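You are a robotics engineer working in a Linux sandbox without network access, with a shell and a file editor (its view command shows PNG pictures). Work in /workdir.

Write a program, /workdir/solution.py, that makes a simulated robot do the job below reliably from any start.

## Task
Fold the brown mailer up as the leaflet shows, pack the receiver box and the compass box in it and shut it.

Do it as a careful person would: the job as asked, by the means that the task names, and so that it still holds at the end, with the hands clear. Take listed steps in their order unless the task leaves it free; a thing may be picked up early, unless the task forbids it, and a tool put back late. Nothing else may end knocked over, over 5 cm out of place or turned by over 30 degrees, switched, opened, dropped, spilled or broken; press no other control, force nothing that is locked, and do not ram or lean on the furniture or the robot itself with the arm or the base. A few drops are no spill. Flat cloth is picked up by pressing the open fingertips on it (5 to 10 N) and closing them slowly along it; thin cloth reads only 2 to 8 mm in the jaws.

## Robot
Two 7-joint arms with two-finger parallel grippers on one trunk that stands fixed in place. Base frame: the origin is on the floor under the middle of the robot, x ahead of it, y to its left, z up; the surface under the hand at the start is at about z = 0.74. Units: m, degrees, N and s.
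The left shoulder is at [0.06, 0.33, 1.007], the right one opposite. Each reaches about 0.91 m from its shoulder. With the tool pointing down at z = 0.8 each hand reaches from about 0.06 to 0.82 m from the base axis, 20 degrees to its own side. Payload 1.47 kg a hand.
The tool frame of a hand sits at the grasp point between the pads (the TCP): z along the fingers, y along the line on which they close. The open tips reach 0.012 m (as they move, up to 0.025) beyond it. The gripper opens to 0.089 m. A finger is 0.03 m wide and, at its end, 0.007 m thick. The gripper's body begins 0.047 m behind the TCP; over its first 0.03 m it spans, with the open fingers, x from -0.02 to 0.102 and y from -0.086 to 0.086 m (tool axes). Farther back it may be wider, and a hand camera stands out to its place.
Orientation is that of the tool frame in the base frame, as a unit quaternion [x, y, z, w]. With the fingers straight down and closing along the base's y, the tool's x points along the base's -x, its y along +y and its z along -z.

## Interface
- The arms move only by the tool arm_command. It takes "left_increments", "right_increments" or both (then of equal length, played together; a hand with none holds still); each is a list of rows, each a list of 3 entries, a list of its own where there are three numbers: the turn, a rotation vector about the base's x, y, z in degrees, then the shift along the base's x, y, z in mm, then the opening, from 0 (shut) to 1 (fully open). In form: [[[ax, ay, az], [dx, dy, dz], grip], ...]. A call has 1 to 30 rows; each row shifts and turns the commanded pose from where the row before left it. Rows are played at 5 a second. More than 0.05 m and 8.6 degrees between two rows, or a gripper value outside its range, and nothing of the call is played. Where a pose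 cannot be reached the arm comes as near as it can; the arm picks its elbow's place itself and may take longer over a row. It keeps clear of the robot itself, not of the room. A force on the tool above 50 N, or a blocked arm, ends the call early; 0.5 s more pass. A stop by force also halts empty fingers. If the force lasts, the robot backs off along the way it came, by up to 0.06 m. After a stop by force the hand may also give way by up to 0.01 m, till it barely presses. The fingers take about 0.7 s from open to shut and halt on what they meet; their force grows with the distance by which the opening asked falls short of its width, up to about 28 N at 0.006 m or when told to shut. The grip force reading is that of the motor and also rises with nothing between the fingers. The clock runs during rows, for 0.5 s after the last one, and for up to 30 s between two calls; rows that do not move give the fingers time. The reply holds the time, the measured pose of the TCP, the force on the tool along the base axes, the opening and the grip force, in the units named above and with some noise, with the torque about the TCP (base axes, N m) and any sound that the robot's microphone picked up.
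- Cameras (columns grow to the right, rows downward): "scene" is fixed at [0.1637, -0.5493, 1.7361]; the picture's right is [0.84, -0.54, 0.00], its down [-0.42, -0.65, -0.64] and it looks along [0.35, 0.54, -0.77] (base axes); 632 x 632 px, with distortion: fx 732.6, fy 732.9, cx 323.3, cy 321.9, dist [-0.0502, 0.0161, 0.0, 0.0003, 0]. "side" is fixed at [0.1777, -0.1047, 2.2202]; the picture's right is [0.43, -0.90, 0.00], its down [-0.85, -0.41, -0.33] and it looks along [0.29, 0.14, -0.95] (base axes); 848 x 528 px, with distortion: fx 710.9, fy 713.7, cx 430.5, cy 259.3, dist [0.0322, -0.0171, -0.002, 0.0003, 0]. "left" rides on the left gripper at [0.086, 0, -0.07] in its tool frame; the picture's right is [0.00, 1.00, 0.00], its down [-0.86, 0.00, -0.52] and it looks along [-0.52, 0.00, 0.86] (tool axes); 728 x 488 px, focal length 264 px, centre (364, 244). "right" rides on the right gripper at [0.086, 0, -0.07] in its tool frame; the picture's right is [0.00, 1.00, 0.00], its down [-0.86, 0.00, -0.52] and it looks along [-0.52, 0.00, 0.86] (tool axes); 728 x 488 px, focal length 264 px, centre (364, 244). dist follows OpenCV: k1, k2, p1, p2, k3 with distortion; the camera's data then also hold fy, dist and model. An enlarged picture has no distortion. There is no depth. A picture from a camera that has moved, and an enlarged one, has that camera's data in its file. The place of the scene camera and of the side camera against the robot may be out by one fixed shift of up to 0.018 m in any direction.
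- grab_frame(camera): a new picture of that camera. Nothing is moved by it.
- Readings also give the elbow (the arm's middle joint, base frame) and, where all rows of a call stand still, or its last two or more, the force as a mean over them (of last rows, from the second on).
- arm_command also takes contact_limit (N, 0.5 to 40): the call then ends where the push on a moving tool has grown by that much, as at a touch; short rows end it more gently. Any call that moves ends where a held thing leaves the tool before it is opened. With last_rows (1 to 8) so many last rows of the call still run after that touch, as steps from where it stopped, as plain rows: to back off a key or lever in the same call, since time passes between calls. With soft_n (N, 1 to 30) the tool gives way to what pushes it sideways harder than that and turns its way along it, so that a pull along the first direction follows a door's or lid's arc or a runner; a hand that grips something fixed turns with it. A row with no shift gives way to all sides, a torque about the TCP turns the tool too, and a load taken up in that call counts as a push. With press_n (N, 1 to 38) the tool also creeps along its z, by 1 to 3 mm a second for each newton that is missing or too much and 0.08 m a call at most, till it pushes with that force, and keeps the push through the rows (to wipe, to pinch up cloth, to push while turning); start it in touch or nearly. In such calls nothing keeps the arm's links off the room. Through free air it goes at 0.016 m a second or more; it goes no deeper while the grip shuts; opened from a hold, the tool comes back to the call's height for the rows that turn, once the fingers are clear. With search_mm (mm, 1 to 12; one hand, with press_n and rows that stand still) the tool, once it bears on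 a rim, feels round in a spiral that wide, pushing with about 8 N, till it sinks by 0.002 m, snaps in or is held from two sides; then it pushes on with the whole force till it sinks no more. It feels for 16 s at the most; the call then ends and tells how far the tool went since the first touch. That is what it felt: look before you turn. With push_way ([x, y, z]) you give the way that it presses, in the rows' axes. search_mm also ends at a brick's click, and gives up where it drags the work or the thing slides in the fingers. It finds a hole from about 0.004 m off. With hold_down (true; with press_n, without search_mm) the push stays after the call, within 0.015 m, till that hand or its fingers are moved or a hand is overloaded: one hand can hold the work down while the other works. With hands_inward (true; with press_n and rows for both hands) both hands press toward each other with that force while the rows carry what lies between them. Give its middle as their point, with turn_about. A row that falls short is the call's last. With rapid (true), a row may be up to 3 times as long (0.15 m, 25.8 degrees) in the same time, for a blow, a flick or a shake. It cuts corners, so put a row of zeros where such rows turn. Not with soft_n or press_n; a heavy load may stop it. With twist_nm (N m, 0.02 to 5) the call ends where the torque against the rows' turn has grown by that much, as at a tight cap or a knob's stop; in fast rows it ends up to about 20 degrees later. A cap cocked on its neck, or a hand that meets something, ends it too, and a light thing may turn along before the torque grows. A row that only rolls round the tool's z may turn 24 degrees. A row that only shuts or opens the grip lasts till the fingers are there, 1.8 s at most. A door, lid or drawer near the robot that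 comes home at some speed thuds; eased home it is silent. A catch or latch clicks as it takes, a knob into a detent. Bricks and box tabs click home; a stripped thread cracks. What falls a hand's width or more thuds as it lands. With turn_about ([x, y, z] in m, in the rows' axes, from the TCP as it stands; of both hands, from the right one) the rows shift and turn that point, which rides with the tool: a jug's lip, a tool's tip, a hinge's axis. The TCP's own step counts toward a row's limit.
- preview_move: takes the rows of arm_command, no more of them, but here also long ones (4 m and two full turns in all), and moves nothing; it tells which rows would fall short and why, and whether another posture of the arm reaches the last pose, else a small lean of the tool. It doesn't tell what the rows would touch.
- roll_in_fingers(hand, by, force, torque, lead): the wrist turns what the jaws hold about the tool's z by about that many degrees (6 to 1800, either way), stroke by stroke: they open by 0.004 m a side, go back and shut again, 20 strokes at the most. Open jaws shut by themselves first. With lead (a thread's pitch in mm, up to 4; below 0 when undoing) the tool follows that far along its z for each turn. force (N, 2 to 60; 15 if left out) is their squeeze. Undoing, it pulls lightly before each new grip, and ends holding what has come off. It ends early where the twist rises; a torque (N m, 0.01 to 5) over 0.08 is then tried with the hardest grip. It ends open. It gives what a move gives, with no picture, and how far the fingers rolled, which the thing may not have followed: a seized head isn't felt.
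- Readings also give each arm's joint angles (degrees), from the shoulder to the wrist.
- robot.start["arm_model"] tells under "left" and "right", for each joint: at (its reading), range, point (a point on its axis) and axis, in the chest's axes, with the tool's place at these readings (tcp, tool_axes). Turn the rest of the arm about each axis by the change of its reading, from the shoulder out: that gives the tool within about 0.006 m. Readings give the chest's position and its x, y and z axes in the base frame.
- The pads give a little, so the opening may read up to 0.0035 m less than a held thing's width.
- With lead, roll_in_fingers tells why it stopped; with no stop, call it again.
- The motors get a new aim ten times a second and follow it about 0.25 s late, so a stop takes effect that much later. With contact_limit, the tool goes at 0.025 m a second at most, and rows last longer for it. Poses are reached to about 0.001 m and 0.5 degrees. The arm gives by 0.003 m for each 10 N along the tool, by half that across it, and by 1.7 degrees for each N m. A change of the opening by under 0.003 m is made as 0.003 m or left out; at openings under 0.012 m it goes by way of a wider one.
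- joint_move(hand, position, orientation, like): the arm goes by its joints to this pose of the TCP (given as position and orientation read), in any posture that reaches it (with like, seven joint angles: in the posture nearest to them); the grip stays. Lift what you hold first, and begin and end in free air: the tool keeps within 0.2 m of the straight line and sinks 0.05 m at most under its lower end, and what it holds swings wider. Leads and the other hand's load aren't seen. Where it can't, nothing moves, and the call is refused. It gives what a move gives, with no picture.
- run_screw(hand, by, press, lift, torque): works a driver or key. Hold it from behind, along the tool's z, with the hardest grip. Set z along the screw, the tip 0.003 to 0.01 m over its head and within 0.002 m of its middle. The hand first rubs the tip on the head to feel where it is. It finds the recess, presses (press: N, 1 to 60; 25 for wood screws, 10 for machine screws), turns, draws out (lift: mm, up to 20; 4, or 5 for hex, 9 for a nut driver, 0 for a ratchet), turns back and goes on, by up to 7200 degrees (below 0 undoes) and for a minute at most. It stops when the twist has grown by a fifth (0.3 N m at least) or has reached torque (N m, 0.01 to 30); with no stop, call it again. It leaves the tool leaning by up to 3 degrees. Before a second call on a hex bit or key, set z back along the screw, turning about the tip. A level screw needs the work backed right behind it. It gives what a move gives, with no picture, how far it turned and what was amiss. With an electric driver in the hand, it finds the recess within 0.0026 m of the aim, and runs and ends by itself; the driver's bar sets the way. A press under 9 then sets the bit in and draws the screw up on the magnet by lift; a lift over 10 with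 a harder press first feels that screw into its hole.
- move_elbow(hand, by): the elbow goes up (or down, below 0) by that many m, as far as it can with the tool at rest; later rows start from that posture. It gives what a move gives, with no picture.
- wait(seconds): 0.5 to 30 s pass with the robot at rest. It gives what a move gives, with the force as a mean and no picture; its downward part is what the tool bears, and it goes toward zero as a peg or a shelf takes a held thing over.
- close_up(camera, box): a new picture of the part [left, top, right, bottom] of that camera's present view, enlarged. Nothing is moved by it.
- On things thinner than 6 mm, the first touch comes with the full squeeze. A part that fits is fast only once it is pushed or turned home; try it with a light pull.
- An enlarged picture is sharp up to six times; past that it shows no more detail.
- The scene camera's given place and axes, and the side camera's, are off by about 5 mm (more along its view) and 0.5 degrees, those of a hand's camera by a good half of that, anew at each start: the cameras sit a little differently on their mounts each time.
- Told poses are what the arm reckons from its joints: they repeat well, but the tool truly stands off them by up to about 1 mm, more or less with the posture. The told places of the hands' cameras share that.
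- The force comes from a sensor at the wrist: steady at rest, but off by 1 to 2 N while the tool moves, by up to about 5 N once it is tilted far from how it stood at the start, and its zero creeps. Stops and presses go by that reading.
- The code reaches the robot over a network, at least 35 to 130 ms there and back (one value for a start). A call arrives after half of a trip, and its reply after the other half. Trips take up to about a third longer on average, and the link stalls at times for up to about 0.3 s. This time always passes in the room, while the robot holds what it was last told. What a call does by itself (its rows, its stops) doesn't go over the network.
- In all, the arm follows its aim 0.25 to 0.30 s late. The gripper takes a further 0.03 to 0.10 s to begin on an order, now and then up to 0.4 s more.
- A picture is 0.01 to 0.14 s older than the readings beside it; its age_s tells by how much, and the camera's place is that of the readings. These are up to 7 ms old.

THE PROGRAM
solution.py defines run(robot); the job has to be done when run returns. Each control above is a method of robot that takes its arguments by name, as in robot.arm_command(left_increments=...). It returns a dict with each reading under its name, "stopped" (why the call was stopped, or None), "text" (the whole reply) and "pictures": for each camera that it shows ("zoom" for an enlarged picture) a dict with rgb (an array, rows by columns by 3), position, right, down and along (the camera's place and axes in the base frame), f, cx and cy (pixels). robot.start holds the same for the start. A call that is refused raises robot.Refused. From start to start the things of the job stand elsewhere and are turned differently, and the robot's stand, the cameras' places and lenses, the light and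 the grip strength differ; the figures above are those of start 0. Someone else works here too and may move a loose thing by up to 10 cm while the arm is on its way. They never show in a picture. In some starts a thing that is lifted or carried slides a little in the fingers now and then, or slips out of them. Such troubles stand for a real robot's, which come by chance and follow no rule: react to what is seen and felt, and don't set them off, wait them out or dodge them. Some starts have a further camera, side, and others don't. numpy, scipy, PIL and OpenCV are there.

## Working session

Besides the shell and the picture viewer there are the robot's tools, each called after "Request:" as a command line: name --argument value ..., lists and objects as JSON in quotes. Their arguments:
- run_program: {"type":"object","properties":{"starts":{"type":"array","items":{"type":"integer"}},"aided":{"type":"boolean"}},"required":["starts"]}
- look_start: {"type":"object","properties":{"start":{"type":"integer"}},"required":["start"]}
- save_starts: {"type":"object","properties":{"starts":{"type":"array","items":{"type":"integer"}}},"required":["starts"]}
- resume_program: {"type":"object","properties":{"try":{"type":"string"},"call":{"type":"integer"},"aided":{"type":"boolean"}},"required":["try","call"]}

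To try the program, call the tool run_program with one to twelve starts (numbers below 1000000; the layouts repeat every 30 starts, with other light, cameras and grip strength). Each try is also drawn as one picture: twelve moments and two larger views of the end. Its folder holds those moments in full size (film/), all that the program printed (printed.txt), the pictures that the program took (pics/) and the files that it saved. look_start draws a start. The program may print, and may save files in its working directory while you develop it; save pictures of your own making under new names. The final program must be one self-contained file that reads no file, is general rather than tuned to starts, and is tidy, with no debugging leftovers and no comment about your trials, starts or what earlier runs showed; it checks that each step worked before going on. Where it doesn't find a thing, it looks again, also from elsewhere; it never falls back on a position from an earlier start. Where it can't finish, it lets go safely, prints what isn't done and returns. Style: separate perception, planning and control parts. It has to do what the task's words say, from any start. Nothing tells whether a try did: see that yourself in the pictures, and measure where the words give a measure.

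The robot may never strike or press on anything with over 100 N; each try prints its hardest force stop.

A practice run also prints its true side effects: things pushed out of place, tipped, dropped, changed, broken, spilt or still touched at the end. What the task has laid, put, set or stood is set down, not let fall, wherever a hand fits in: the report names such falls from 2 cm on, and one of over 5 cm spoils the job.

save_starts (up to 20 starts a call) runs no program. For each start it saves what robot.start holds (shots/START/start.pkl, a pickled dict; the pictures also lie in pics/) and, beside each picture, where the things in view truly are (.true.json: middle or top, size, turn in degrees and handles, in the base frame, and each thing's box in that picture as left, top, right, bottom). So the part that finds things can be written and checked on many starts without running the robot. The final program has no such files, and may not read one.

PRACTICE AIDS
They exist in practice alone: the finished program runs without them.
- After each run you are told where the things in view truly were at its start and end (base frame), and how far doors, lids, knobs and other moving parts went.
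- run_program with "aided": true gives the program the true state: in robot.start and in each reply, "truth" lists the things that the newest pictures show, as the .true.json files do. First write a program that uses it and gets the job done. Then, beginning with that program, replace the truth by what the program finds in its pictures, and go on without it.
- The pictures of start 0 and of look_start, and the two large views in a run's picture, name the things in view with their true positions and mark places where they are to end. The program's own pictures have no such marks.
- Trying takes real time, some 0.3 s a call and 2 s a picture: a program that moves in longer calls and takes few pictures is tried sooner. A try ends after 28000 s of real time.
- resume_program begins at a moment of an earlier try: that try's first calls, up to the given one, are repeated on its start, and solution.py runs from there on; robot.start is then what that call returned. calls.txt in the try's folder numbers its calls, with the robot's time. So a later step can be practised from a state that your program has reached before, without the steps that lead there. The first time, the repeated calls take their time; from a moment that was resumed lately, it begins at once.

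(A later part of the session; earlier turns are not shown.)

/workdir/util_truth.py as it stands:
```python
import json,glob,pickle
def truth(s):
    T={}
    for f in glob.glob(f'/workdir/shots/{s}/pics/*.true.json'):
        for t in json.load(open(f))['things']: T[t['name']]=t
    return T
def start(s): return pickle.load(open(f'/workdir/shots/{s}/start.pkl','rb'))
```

Request:
run_program --starts '[5]' --aided true

```text
start 5: the program ran to its end; ended at 95 s after 45 calls; force stops 0; side effects: dx mailer is still touched; picture: runs/017_start5/film.png
truly, at the start (base frame, m): brown mailer middle [0.442, 0.07, 0.741], turned -89.0 degrees; receiver box middle [0.543, 0.367, 0.748], turned -84.0 degrees; brown mailer inside top [0.446, 0.07, 0.743], turned -89.0 degrees; compass box middle [0.54, -0.197, 0.748], turned -132.0 degrees; brown mailer right inner wall middle [0.444, -0.118, 0.741], turned to 0.0 degrees (shut 90.0, open 0.0); brown mailer right wall top middle [0.444, -0.086, 0.741], turned to 0.0 degrees (shut 90.0, open 0.0); brown mailer right outer wall middle [0.443, -0.053, 0.741], turned to -0.0 degrees (shut 90.0, open 0.0); brown mailer right front ear middle [0.359, -0.046, 0.741], turned to -0.0 degrees (shut 90.0, open 0.0); brown mailer right back ear middle [0.528, -0.044, 0.741], turned to 0.0 degrees (shut 90.0, open 0.0); brown mailer left inner wall middle [0.44, 0.258, 0.741], turned to 0.0 degrees (shut 90.0, open 0.0); brown mailer left wall top middle [0.44, 0.226, 0.741], turned to 0.0 degrees (shut 90.0, open 0.0); brown mailer left front ear middle [0.356, 0.184, 0.741], turned to -0.0 degrees (shut 90.0, open 0.0); brown mailer left outer wall middle [0.441, 0.193, 0.741], turned to -0.0 degrees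 (shut 90.0, open 0.0); brown mailer right lid wing middle [0.614, -0.032, 0.741], turned to 0.0 degrees (shut 90.0, open 0.0); brown mailer left back ear middle [0.525, 0.186, 0.741], turned to 0.0 degrees (shut 90.0, open 0.0); brown mailer front wall middle [0.356, 0.069, 0.741], turned to 0.0 degrees (shut 90.0, open 0.0)
truly, at the end (base frame, m): brown mailer middle [0.443, 0.068, 0.741], turned -88.0 degrees; receiver box middle [0.543, 0.367, 0.748], turned -84.0 degrees; brown mailer inside top [0.447, 0.069, 0.743], turned -88.0 degrees; compass box middle [0.54, -0.197, 0.748], turned -132.0 degrees; brown mailer back wall middle [0.529, 0.072, 0.741], turned to 0.0 degrees (shut 90.0, open 0.0); brown mailer front wall middle [0.357, 0.065, 0.742], turned to 0.1 degrees (shut 90.0, open 0.0); brown mailer right outer wall middle [0.448, -0.054, 0.742], turned to 0.0 degrees (shut 90.0, open 0.0); brown mailer right back ear middle [0.532, -0.043, 0.742], turned to 0.0 degrees (shut 90.0, open 0.0); brown mailer left outer wall middle [0.438, 0.191, 0.742], turned to 0.3 degrees (shut 90.0, open 0.0); brown mailer right front ear middle [0.363, -0.05, 0.742], turned to 0.0 degrees (shut 90.0, open 0.0); brown mailer tuck flap middle [0.694, 0.078, 0.743], turned to 1.0 degrees (shut 90.0, open 0.0); brown mailer right wall top middle [0.449, -0.087, 0.742], turned to -0.0 degrees (shut 90.0, open 0.0); brown mailer left front ear middle [0.354, 0.179, 0.747], turned to 11.7 degrees (shut 90.0, open 0.0); brown mailer left back ear middle [0.523, 0.187, 0.742], turned to 0.0 degrees (shut 90.0, open 0.0); mailer leaflet middle [0.868, 0.056, 0.873], turned -93.0 degrees; brown mailer left wall top middle [0.436, 0.224, 0.742], turned to -0.3 degrees (shut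 90.0, open 0.0)
truly, parts that move: brown mailer right inner wall turns from 90 (shut) to 0 (open) degrees: 0 at the start, 0 to 0 on the way, -0 at the end; brown mailer right wall top turns from 90 (shut) to 0 (open) degrees: 0 at the start, 0 to 0 on the way, -0 at the end; brown mailer right outer wall turns from 90 (shut) to 0 (open) degrees: -0 at the start, -0 to -0 on the way, 0 at the end; brown mailer right front ear turns from 90 (shut) to 0 (open) degrees: -0 at the start, -0 to -0 on the way, 0 at the end; brown mailer right back ear turns from 90 (shut) to 0 (open) degrees: 0 at the start, 0 to 0 on the way, 0 at the end; brown mailer left inner wall turns from 90 (shut) to 0 (open) degrees: 0 at the start, -0.2 to 8.4 on the way, -0.2 at the end; brown mailer left wall top turns from 90 (shut) to 0 (open) degrees: 0 at the start, -0.4 to 9.1 on the way, -0.3 at the end; brown mailer left front ear turns from 90 (shut) to 0 (open) degrees: -0 at the start, -0 to 34.5 on the way, 11.7 at the end
jm right [ 41.7  14.7   0.5 117.7  13.8  40.4  31.3] -> [41.3, 14.8, 0.8, 117.6, 13.7, 40.6, 31.2]
[3] hold | r p[443.4  56.7 766.8] e[0. 0. 0.] F[-2.7 -3.2 13.1] o0.0
jm left [  7.   -7.3   0.5 143.4  -8.3  45.1  14.4] -> [10.0, -7.2, -2.4, 143.3, -9.1, 45.3, 15.2]
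  lift 3 Fr 4.3 Ft 0.42 tq 0.052 {'left inner wall': 1.5, 'left wall top': 1.7, 'left outer wall': 1.3}
  lift 6 Fr 5.3 Ft 0.66 tq 0.082 {'left inner wall': 3.9, 'left wall top': 4.0, 'left outer wall': 1.9}
  lift 10 Fr 4.5 Ft 0.48 tq 0.060 {'left inner wall': 5.7, 'left wall top': 6.0, 'left outer wall': 4.0}
  lift 15 Fr 2.9 Ft 0.58 tq 0.072 {'left inner wall': 7.2, 'left wall top': 7.7, 'left outer wall': 7.4}
  lift 20 Fr 2.9 Ft 1.06 tq 0.131 {'left inner wall': 8.4, 'left wall top': 9.1, 'left outer wall': 10.7}
  lift 30 Fr -0.2 Ft 0.21 tq 0.026 {}
  lift 40 Fr -0.4 Ft -0.04 tq -0.005 {}
  released {}
jm left [ 21.8 -18.1   1.6 153.4  -6.8  47.4  29. ] -> [21.2, -18.2, 2.2, 153.6, -6.4, 47.1, 28.8]
  lift 3 Fr 5.4 Ft 0.48 tq 0.024 {'left front ear': 1.4}
  lift 6 Fr 5.3 Ft 0.65 tq 0.033 {'left front ear': 4.0}
  lift 10 Fr 4.9 Ft 0.97 tq 0.048 {'left front ear': 8.3}
  lift 15 Fr 4.4 Ft 1.38 tq 0.069 {'left front ear': 12.2}
  lift 20 Fr 4.7 Ft 1.49 tq 0.074 {'left front ear': 16.6}
  lift 30 Fr 5.2 Ft 1.48 tq 0.074 {'left front ear': 25.8}
  lift 40 Fr 5.1 Ft 1.83 tq 0.092 {'left front ear': 34.5}
  released {'left front ear': 11.7}
jm left [ 19.   51.8   1.4  58.3  -3.7  64.4 -66.7] -> [18.5, 52.3, 2.4, 57.4, -4.6, 65.1, -66.3]
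  lift 3 Fr 5.0 Ft -0.04 tq -0.008 {'left front ear': 11.7, 'back wall': 1.6, 'lid': 2.0}
  lift 6 Fr 4.6 Ft 0.09 tq 0.019 {'left front ear': 11.7, 'back wall': 3.2, 'lid': 3.7}
  lift 10 Fr 4.3 Ft 0.34 tq 0.076 {'left front ear': 11.7, 'back wall': 5.4, 'lid': 5.8, 'tuck flap': 1.7}
  lift 15 Fr 4.5 Ft 0.59 tq 0.130 {'left front ear': 11.7, 'back wall': 8.0, 'lid': 8.6, 'tuck flap': 2.9}
  lift 20 Fr 3.6 Ft 0.68 tq 0.149 {'left front ear': 11.7, 'back wall': 10.8, 'lid': 10.9, 'tuck flap': 3.5}
  lift 30 Fr 0.1 Ft -0.17 tq -0.039 {'left front ear': 11.7}
  released {'left front ear': 11.7}
{'left front ear': 11.7}
{'left front ear': 11.7}
```

```bash
cd /workdir; ls; ls runs; cat dev/lib0.py; cat dev/kin.py; cat dev/e1.py
```

```text
dev
pics
runs
shots
solution.py
start0
util_truth.py
003_start0
004_start4
005_start4
006_start4
007_start4
008_start4
009_start4
010_start4
011_start4
012_start4
013_start4
014_start4
015_start5
016_start5
017_start5
import numpy as np, time
from scipy.spatial.transform import Rotation as Rot
from PIL import Image
np.set_printoptions(precision=1,suppress=True,linewidth=200)
def unit(v):
    v=np.asarray(v,float); return v/np.linalg.norm(v)
def frame(z,x):
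    z=unit(z); x=np.asarray(x,float); x=unit(x-z*(x@z)); return np.column_stack([x,np.cross(z,x),z])
def rz(a): return Rot.from_euler('z',a,degrees=True).as_matrix()
class Bot:
    def __init__(s,robot):
        s.r=robot; s.last=robot.start; s.cmd={}; s.T={}; s.n=0; s.shots=[]
        for h in('left','right'): s.sync(h); s.cmd[h][2]=float(np.clip(s.last[h+'_opening']/0.0889,0,1))
        s.tr(robot.start)
    def tr(s,r):
        for t in r.get('truth') or []: s.T[t['name'].replace('brown mailer ','')]=t
    def pose(s,h): return np.array(s.last[h+'_position'])*1000,Rot.from_quat(s.last[h+'_orientation']).as_matrix()
    def sync(s,h):
        p,R=s.pose(h); g=s.cmd[h][2] if h in s.cmd else 1; s.cmd[h]=[p,R,g]
    def call(s,name,**k):
        t=time.time(); r=getattr(s.r,name)(**k); s.n+=1; s.dt=time.time()-t
        if 'left_position' in r: s.last=r
        s.tr(r)
        for l in r['text'].split('\n'):
            if 'sound' in l or 'heard' in l: print('SOUND',l)
        return r
    def play(s,paths,**k):
        n=max(len(p) for p in paths.values())
        for i in range(0,n,30):
            a={}
            for h,P in paths.items():
                rows=[]
                for j in range(i,min(n,i+30)):
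                    p,R,g=P[min(j,len(P)-1)]; p0,R0,g0=s.cmd[h]
                    rows.append([Rot.from_matrix(R@R0.T).as_rotvec(degrees=True).round(4).tolist(),(p-p0).round(3).tolist(),float(g)])
                    s.cmd[h]=[p,R,g]
                a[h+'_increments']=rows
            r=s.call('arm_command',**a,**k)
            short=[l for l in r['text'].split('\n') if 'reach' in l or 'short' in l]
            if r['stopped'] or 'press_n' in k or short:
                if r['stopped'] or short: print('STOP',r['stopped'],short)
                for h in paths: s.sync(h)
                if r['stopped'] or short: break
        return r
    def line(s,h,p=None,R=None,g=None,step=30,turn=8,n=1,frm=None):
        p0,R0,g0=frm or s.cmd[h]
        p=p0 if p is None else np.asarray(p,float); R=R0 if R is None else R; g=g0 if g is None else g
        rv=Rot.from_matrix(R@R0.T).as_rotvec()
        n=int(max(n,np.ceil(np.linalg.norm(p-p0)/step),np.ceil(np.degrees(np.linalg.norm(rv))/turn)))
        return [(p0+(p-p0)*t,Rot.from_rotvec(rv*t).as_matrix()@R0,g) for t in np.arange(1,n+1)/n]
    def go(s,h,p=None,R=None,g=None,step=30,turn=8,n=1,**k):
        return s.play({h:s.line(h,p,R,g,step,turn,n)},**k)
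    def jm(s,h,p,R,like=None):
        k={} if like is None else dict(like=[float(x) for x in like])
        r=s.call('joint_move',hand=h,position=(np.asarray(p)/1000).tolist(),orientation=Rot.from_matrix(R).as_quat().tolist(),**k); s.sync(h); return r
    def st(s,tag,*hs):
        o=f"[{s.n}] {tag}"
        for h in hs:
            p,R=s.pose(h); o+=f" | {h[0]} p{p} e{p-s.cmd[h][0]} F{np.array(s.last[h+'_force'])} o{s.last[h+'_opening']*1000:.1f}"
        print(o)
    def ang(s,*names): return {n:t['now'] for n,t in s.T.items() if 'now' in t and (n in names or (not names and abs(t['now'])>1))}
    def zoom(s,cam,centre,half,keep=True):
        c=s.r.start['pictures'][cam] if not hasattr(s,'cams') else s.cams[cam]
        d=np.asarray(centre)/1000-c['position']; z=d@c['along']
        u=c['cx']+c['f']*(d@c['right'])/z; v=c['cy']+c['f']*(d@c['down'])/z; w=c['f']*half/1000/z
        H,W=c['rgb'].shape[:2]
        r=s.call('close_up',camera=cam,box=[int(max(0,u-w)),int(max(0,v-w)),int(min(W,u+w)),int(min(H,v+w))])
        if keep: s.shots.append(r['pictures']['zoom']['rgb'])
        return r
    def sheet(s,name='sheet.png',cols=3,size=500):
        if not s.shots: return
        n=len(s.shots); W=Image.new('RGB',(size*cols,size*((n+cols-1)//cols)))
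        for i,im in enumerate(s.shots):
            im=Image.fromarray(im); im.thumbnail((size,size)); W.paste(im,(size*(i%cols),size*(i//cols)))
        W.save(name)
class Arm:
    def __init__(s,start,h):
        m=start['arm_model'][h]; c=np.array(start['chest position'])*1000
        s.at=np.array(m['at']); s.rng=np.array(m['range']); s.pt=np.array(m['point'])*1000+c
        s.ax=np.array(m['axis']); s.ax/=np.linalg.norm(s.ax,axis=1)[:,None]
        s.tcp=np.array(m['tcp'])*1000+c; s.R0=Rot.from_matrix(np.array(m['tool_axes']).T).as_matrix(); s.h=h
        s.K=np.array([[[0,-a[2],a[1]],[a[2],0,-a[0]],[-a[1],a[0],0]] for a in s.ax]); s.K2=s.K@s.K
    def fk(s,q):
        d=np.radians(q-s.at); Rs=np.eye(3)+np.sin(d)[:,None,None]*s.K+(1-np.cos(d))[:,None,None]*s.K2
        R=np.eye(3); t=np.zeros(3); P=np.empty((7,3)); A=np.empty((7,3))
        for i in range(7):
            P[i]=R@s.pt[i]+t; A[i]=R@s.ax[i]; R=R@Rs[i]; t=P[i]-R@s.pt[i]
        return R@s.tcp+t,R@s.R0,P,A
    def ik(s,p,R,q,it=40,pull=None,margin=2):
        q=np.array(q,float)
        for k in range(it):
            p1,R1,P,A=s.fk(q)
            e=np.r_[(p-p1)/300,Rot.from_matrix(R@R1.T).as_rotvec()]; err=np.linalg.norm(e)
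            if err<1e-4 and (pull is None or k>it-8): break
            J=np.vstack([np.cross(A,p1-P).T/300,A.T]); Ji=J.T@np.linalg.inv(J@J.T+1e-4*np.eye(6))
            dq=Ji@e
            if pull is not None and k<it-8: dq+=(np.eye(7)-Ji@J)@np.radians(pull(q))*0.3
            dq*=min(1,0.4/np.abs(dq).max())
            q=np.clip(q+np.degrees(dq),s.rng[:,0]+margin,s.rng[:,1]-margin)
        return q,err
    def best(s,p,R):
        sg=1 if s.h=='right' else -1
        az=np.degrees(np.arctan2(p[1]-s.pt[0][1],p[0]-s.pt[0][0]))*sg; out=[]
        pull=lambda q:-np.array([0,0,1,0,0.3,0,0.1])*q
        for j7 in(0,-120,120):
            for j5 in (0,-70,70):
                q,e=s.ik(p,R,[az,20,0,80,j5,60,j7],pull=pull)
                if e<1e-3: out.append((abs(q[2])+.3*abs(q[4])+.3*abs(q[6])+3*max(0,abs(q[6])-150),q))
        return min(out,key=lambda a:a[0])[1] if out else None
def jgo(b,h,p,R):
    q=Arm(b.r.start,h).best(np.asarray(p,float),R); r=b.jm(h,p,R,q); print('jm',h,q,'->',r[h+'_joint angles']); return r
def sind(a): return np.sin(np.radians(a))
def cosd(a): return np.cos(np.radians(a))
def hold(b,h,P,R,f=8):
    # closed tips at P (tip centre), pressed down
    up=np.array([0,0,1.]); low=abs(R[2,0])*15+abs(R[2,1])*7
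    t=np.asarray(P,float)-R[:,2]*24+up*low
    b.go(h,t+up*6,R,0); b.go(h,t-up*6,step=2,contact_limit=2); b.go(h,b.cmd[h][0]-up*f/2.5); b.st('hold',h)
def tipz(g):
    w=g*88.9; return 59.1+55*np.sqrt(1-((w/2-9)/55)**2)+60.7-150
def hold(b,h,P,R,f=10):
    up=np.array([0,0,1.]); low=abs(R[2,0])*14+abs(R[2,1])*6.5
    t=np.asarray(P,float)-R[:,2]*24+up*low
    b.go(h,t+up*1.5,R,0); b.go(h,n=4,press_n=f,hold_down=True,push_way=[0,0,-1]); b.st('hold',h)
def hz(b,h,P,half):
    p,R=b.pose(h); d=R.T@(np.asarray(P)-p)-[86,0,-70]; z=d@[-0.5177,0,0.8556]
    u=364+264*d[1]/z; v=244+264*(d@[-0.8556,0,-0.5177])/z; w=264*half/z
    r=b.call('close_up',camera=h,box=[int(max(0,u-w)),int(max(0,v-w)),int(min(728,u+w)),int(min(488,v+w))]); im=r['pictures']['zoom']['rgb']
    b.shots.append((255*(im/255.)**0.6).astype(np.uint8)); return r
UP=np.array([0,0,1.])
def boxf(b):
    m=b.T['brown mailer']; R=rz(m['yaw']); c=np.array(m['centre'])*1000; c[2]=740
    return (lambda p:c+R@np.asarray(p,float)),(lambda v:R@np.asarray(v,float))
def flift(b,h,H,u,L,angles,push=5,lean=6,cam=None,follow=0.0,rep=False):
    # H hinge point at mid thickness, u outward unit
    s=np.cross(UP,u)
    if cam is not None and s@cam<0: s=-s
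    def pose(a,l,dz=0):
        t=lean-follow*a
        R=frame(u*sind(t)-UP*cosd(t),s); K=np.array([0,-6.5*np.sign(R[:,1]@u),24])
        return H+l*(u*cosd(a)+UP*sind(a))-1.5*(UP*cosd(a)-u*sind(a))+UP*dz-R@K,R,0
    p,R,_=pose(0,L+6,-0.8)
    jgo(b,h,p+UP*100,R); b.go(h,p+UP*10,R,0); F0=np.array(b.last[h+'_force']); b.go(h,p,n=2)
    b.go(h,pose(0,L-push,-0.8)[0],n=4); a0=0
    for a in angles:
        b.play({h:[pose(x,L-push) for x in np.linspace(a0,a,max(2,int((a-a0)*L/57/3))+1)[1:]]}); a0=a
        F=np.array(b.last[h+'_force'])-F0; r=u*cosd(a)+UP*sind(a); n=UP*cosd(a)-u*sind(a)
        print('  lift',a,'Fr %.1f Ft %.2f tq %.3f'%(F@r,-F@n,-F@n*L/1000),b.ang())
    b.go(h,pose(a0,L+15)[0],step=5); print('  released',b.ang())
def run(robot):
    b=Bot(robot)
    W,V=boxf(b)
    RR=frame(V([-sind(12),0,-cosd(12)]),V([0,1,0]))
    jgo(b,'right',W([20,0,130]),RR)
    hold(b,'right',W([10,0,3]),RR,12)
    W,V=boxf(b)
    flift(b,'left',W([-93.2,0,1.5]),V([-1,0,0]),124,(3,6,10,15,20,30,40),cam=V([0,1,0]))
    b.zoom('scene',W([-120,0,30]),130)
    b.go('left',b.cmd['left'][0]+UP*50)
    W,V=boxf(b)
    flift(b,'left',W([-90,-80,1.5]),V([-1,0,0]),50,(3,6,10,15,20,30,40),cam=V([0,1,0]))
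    b.zoom('scene',W([-120,0,30]),130)
    b.go('left',b.cmd['left'][0]+UP*100)
    W,V=boxf(b)
    flift(b,'left',W([-20,56.5,1.5]),V([0,1,0]),220.7,(3,6,10,15,20,30),cam=V([1,0,0]))
    b.zoom('scene',W([0,100,30]),200)
    for k in range(2): b.call('wait',seconds=15); print(b.ang())
    b.sheet()
```

View /workdir/start0/pics/000_scene.png

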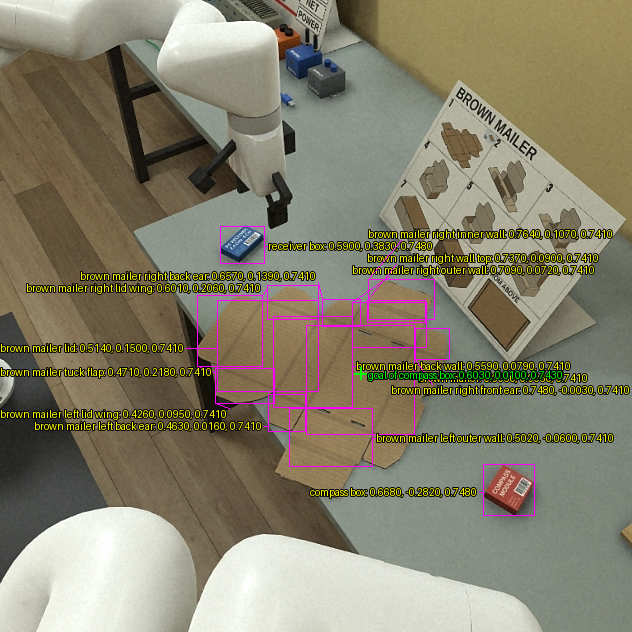

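```bash
cd /workdir; ls runs/003_start0 runs/003_start0/pics pics; python3 -c "
from util_truth import *
import json
t=truth(4)
for k,v in t.items(): print(k, json.dumps({a:b for a,b in v.items() if a not in('name','box')}))
"
```

```text
pics:
grip.png
scenes0.png
scenes1.png
scenes2.png
sheet.png
tops.png

runs/003_start0:
calls.txt
film
film.png
pics
printed.txt
solution.py

runs/003_start0/pics:
000_left.json
000_left.png
000_right.json
000_right.png
000_scene.json
000_scene.png
000_side.json
000_side.png
001_zoom.json
001_zoom.png
002_zoom.json
002_zoom.png
brown mailer {"centre": [0.495, 0.07, 0.741], "size": [0.186, 0.113, 0.003], "yaw": 0.0, "tilt": 0, "foot_top_z": [0.74, 0.743]}
receiver box {"centre": [0.524, 0.414, 0.748], "size": [0.075, 0.045, 0.016], "yaw": -170.0, "tilt": 0, "foot_top_z": [0.74, 0.756]}
brown mailer inside {"top": [0.495, 0.074, 0.743], "size": [0.142, 0.086], "yaw": 0.0}
compass box {"centre": [0.507, -0.2, 0.748], "size": [0.056, 0.052, 0.017], "yaw": 0.0, "tilt": 0, "foot_top_z": [0.74, 0.757]}
brown mailer front wall {"centre": [0.495, -0.016, 0.741], "moves": "turns", "axis": [-1.0, 0.0, 0.0], "pivot": [0.495, 0.014, 0.741], "now": 0.0, "shut_open": [90.0, 0.0]}
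brown mailer left front ear {"centre": [0.38, -0.015, 0.741], "handles": [[0.361, -0.011, 0.741]], "moves": "turns", "axis": [0.0, 1.0, 0.0], "pivot": [0.405, -0.017, 0.741], "now": -0.0, "shut_open": [90.0, 0.0]}
brown mailer right front ear {"centre": [0.61, -0.014, 0.741], "handles": [[0.629, -0.011, 0.741]], "moves": "turns", "axis": [0.0, -1.0, 0.0], "pivot": [0.585, -0.017, 0.741], "now": -0.0, "shut_open": [90.0, 0.0]}
brown mailer left outer wall {"centre": [0.372, 0.07, 0.741], "moves": "turns", "axis": [0.0, 1.0, 0.0], "pivot": [0.402, 0.07, 0.741], "now": -0.0, "shut_open": [90.0, 0.0]}
brown mailer left lid wing {"centre": [0.391, 0.241, 0.741], "handles": [[0.371, 0.253, 0.741]], "moves": "turns", "axis": [0.0, 1.0, 0.0], "pivot": [0.413, 0.239, 0.741], "now": 0.0, "shut_open": [90.0, 0.0]}
brown mailer left wall top {"centre": [0.339, 0.07, 0.741], "moves": "turns", "axis": [0.0, 1.0, 0.0], "pivot": [0.343, 0.07, 0.741], "now": -0.0, "shut_open": [90.0, 0.0]}
brown mailer left back ear {"centre": [0.38, 0.155, 0.741], "handles": [[0.361, 0.151, 0.741]], "moves": "turns", "axis": [0.0, 1.0, 0.0], "pivot": [0.405, 0.157, 0.741], "now": 0.0, "shut_open": [90.0, 0.0]}
brown mailer lid {"centre": [0.495, 0.241, 0.741], "moves": "turns", "axis": [1.0, 0.0, 0.0], "pivot": [0.495, 0.186, 0.741], "now": -0.0, "shut_open": [90.0, 0.0]}
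brown mailer back wall {"centre": [0.495, 0.156, 0.741], "moves": "turns", "axis": [1.0, 0.0, 0.0], "pivot": [0.495, 0.127, 0.741], "now": -0.0, "shut_open": [90.0, 0.0]}
brown mailer left inner wall {"centre": [0.307, 0.07, 0.741], "handles": [[0.286, 0.07, 0.741]], "moves": "turns", "axis": [0.0, 1.0, 0.0], "pivot": [0.336, 0.07, 0.741], "now": -0.0, "shut_open": [90.0, 0.0]}
brown mailer right outer wall {"centre": [0.618, 0.07, 0.741], "moves": "turns", "axis": [0.0, -1.0, 0.0], "pivot": [0.588, 0.07, 0.741], "now": -0.0, "shut_open": [90.0, 0.0]}
brown mailer tuck flap {"centre": [0.495, 0.321, 0.741], "handles": [[0.495, 0.339, 0.741]], "moves": "turns", "axis": [1.0, 0.0, 0.0], "pivot": [0.495, 0.295, 0.741], "now": -0.0, "shut_open": [90.0, 0.0]}
```

```bash
cd /workdir; python3 -c "
from PIL import Image
for n in ('001','002'):
    print(Image.open(f'runs/003_start0/pics/{n}_zoom.png').size)
"; cat runs/003_start0/printed.txt | head -50; cat runs/017_start5/printed.txt
```

```text
(632, 632)
(848, 527)
2.42 times; it has an f, cx and cy of its own
[{'name': 'brown mailer', 'centre': [0.606, 0.006, 0.741], 'size': [0.186, 0.113, 0.003], 'yaw': 33.0, 'tilt': 0, 'foot_top_z': [0.74, 0.743]}, {'name': 'receiver box', 'centre': [0.59, 0.383, 0.748], 'size': [0.075, 0.045, 0.016], 'yaw': 22.0, 'tilt': 0, 'foot_top_z': [0.74, 0.756]}, {'name': 'brown mailer inside', 'top': [0.603, 0.01, 0.743], 'size': [0.142, 0.086], 'yaw': 33.0}, {'name': 'compass box', 'centre': [0.668, -0.282, 0.748], 'size': [0.056, 0.052, 0.017], 'yaw': 21.0, 'tilt': 0, 'foot_top_z': [0.74, 0.757]}, {'name': 'brown mailer right lid wing', 'centre': [0.601, 0.206, 0.741], 'handles': [[0.612, 0.227, 0.741]], 'moves': 'turns', 'axis': [0.54, -0.84, 0.0], 'pivot': [0.584, 0.193, 0.741], 'now': 0.0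, 'shut_open': [90.0, 0.0]}, {'name': 'brown mailer tuck flap', 'centre': [0.471, 0.218, 0.741], 'handles': [[0.461, 0.233, 0.741]], 'moves': 'turns', 'axis': [0.84, 0.54, 0.0], 'pivot': [0.485, 0.196, 0.741], 'now': -0.0, 'shut_open': [90.0, 0.0]}, {'name': 'brown mailer lid', 'centre': [0.514, 0.15, 0.741], 'moves': 'turns', 'axis': [0.84, 0.54, 0.0], 'pivot': [0.543, 0.104, 0.741], 'now': -0.0, 'shut_open': [90.0, 0.0]}, {'name': 'brown mailer right back ear', 'centre': [0.657, 0.139, 0.741], 'handles': [[0.675, 0.147, 0.741]], 'moves': 'turns', 'axis': [0.54, -0.84, 0.0], 'pivot': [0.635, 0.128, 0.741], 'now': 0.0, 'shut_open': [90.0, 0.0]}, {'name': 'brown mailer back wall', 'centre': [0.559, 0.079, 0.741], 'moves': 'turns', 'axis': [0.84, 0.54, 0.0], 'pivot': [0.575, 0.054, 0.741], 'now': -0.0, 'shut_open': [90.0, 0.0]}, {'name': 'brown mailer left lid wing', 'centre': [0.426, 0.095, 0.741], 'handles': [[0.403, 0.094, 0.741]], 'moves': 'turns', 'axis': [-0.54, 0.84, 0.0], 'pivot': [0.446, 0.105, 0.741], 'now': 0.0, 'shut_open': [90.0, 0.0]}, {'name': 'brown mailer right outer wall', 'centre': [0.709, 0.072, 0.741], 'moves': 'turns', 'axis': [0.54, -0.84, 0.0], 'pivot': [0.684, 0.056, 0.741], 'now': -0.0, 'shut_open': [90.0, 0.0]}, {'name': 'brown mailer right wall top', 'centre': [0.737, 0.09, 0.741], 'moves': 'turns', 'axis': [0.54, -0.84, 0.0], 'pivot': [0.734, 0.088, 0.741], 'now': 0.0, 'shut_open': [90.0, 0.0]}, {'name': 'brown mailer right inner wall', 'centre': [0.764, 0.107, 0.741], 'handles': [[0.782, 0.119, 0.741]], 'moves': 'turns', 'axis': [0.54, -0.84, 0.0], 'pivot': [0.74, 0.092, 0.741], 'now': 0.0, 'shut_open': [90.0, 0.0]}, {'name': 'brown mailer left back ear', 'centre': [0.463, 0.016, 0.741], 'handles': [[0.449, 0.002, 0.741]], 'moves': 'turns', 'axis':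 [-0.54, 0.84, 0.0], 'pivot': [0.483, 0.031, 0.741], 'now': 0.0, 'shut_open': [90.0, 0.0]}, {'name': 'brown mailer left outer wall', 'centre': [0.502, -0.06, 0.741], 'moves': 'turns', 'axis': [-0.54, 0.84, 0.0], 'pivot': [0.527, -0.044, 0.741], 'now': -0.0, 'shut_open': [90.0, 0.0]}, {'name': 'brown mailer right front ear', 'centre': [0.748, -0.003, 0.741], 'handles': [[0.762, 0.01, 0.741]], 'moves': 'turns', 'axis': [0.54, -0.84, 0.0], 'pivot': [0.728, -0.019, 0.741], 'now': -0.0, 'shut_open': [90.0, 0.0]}]
['Refused', '__class__', '__delattr__', '__dict__', '__dir__', '__doc__', '__eq__', '__firstlineno__', '__format__', '__ge__', '__getattr__', '__getattribute__', '__getstate__', '__gt__', '__hash__', '__init__', '__init_subclass__', '__le__', '__lt__', '__module__', '__ne__', '__new__', '__reduce__', '__reduce_ex__', '__repr__', '__setattr__', '__sizeof__', '__static_attributes__', '__str__', '__subclasshook__', '__weakref__', '_answer', '_n', 'start']
jm right [ 41.7  14.7   0.5 117.7  13.8  40.4  31.3] -> [41.3, 14.8, 0.8, 117.6, 13.7, 40.6, 31.2]
[3] hold | r p[443.4  56.7 766.8] e[0. 0. 0.] F[-2.7 -3.2 13.1] o0.0
jm left [  7.   -7.3   0.5 143.4  -8.3  45.1  14.4] -> [10.0, -7.2, -2.4, 143.3, -9.1, 45.3, 15.2]
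  lift 3 Fr 4.3 Ft 0.42 tq 0.052 {'left inner wall': 1.5, 'left wall top': 1.7, 'left outer wall': 1.3}
  lift 6 Fr 5.3 Ft 0.66 tq 0.082 {'left inner wall': 3.9, 'left wall top': 4.0, 'left outer wall': 1.9}
  lift 10 Fr 4.5 Ft 0.48 tq 0.060 {'left inner wall': 5.7, 'left wall top': 6.0, 'left outer wall': 4.0}
  lift 15 Fr 2.9 Ft 0.58 tq 0.072 {'left inner wall': 7.2, 'left wall top': 7.7, 'left outer wall': 7.4}
  lift 20 Fr 2.9 Ft 1.06 tq 0.131 {'left inner wall': 8.4, 'left wall top': 9.1, 'left outer wall': 10.7}
  lift 30 Fr -0.2 Ft 0.21 tq 0.026 {}
  lift 40 Fr -0.4 Ft -0.04 tq -0.005 {}
  released {}
jm left [ 21.8 -18.1   1.6 153.4  -6.8  47.4  29. ] -> [21.2, -18.2, 2.2, 153.6, -6.4, 47.1, 28.8]
  lift 3 Fr 5.4 Ft 0.48 tq 0.024 {'left front ear': 1.4}
  lift 6 Fr 5.3 Ft 0.65 tq 0.033 {'left front ear': 4.0}
  lift 10 Fr 4.9 Ft 0.97 tq 0.048 {'left front ear': 8.3}
  lift 15 Fr 4.4 Ft 1.38 tq 0.069 {'left front ear': 12.2}
  lift 20 Fr 4.7 Ft 1.49 tq 0.074 {'left front ear': 16.6}
  lift 30 Fr 5.2 Ft 1.48 tq 0.074 {'left front ear': 25.8}
  lift 40 Fr 5.1 Ft 1.83 tq 0.092 {'left front ear': 34.5}
  released {'left front ear': 11.7}
jm left [ 19.   51.8   1.4  58.3  -3.7  64.4 -66.7] -> [18.5, 52.3, 2.4, 57.4, -4.6, 65.1, -66.3]
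  lift 3 Fr 5.0 Ft -0.04 tq -0.008 {'left front ear': 11.7, 'back wall': 1.6, 'lid': 2.0}
  lift 6 Fr 4.6 Ft 0.09 tq 0.019 {'left front ear': 11.7, 'back wall': 3.2, 'lid': 3.7}
  lift 10 Fr 4.3 Ft 0.34 tq 0.076 {'left front ear': 11.7, 'back wall': 5.4, 'lid': 5.8, 'tuck flap': 1.7}
  lift 15 Fr 4.5 Ft 0.59 tq 0.130 {'left front ear': 11.7, 'back wall': 8.0, 'lid': 8.6, 'tuck flap': 2.9}
  lift 20 Fr 3.6 Ft 0.68 tq 0.149 {'left front ear': 11.7, 'back wall': 10.8, 'lid': 10.9, 'tuck flap': 3.5}
  lift 30 Fr 0.1 Ft -0.17 tq -0.039 {'left front ear': 11.7}
  released {'left front ear': 11.7}
{'left front ear': 11.7}
{'left front ear': 11.7}
```

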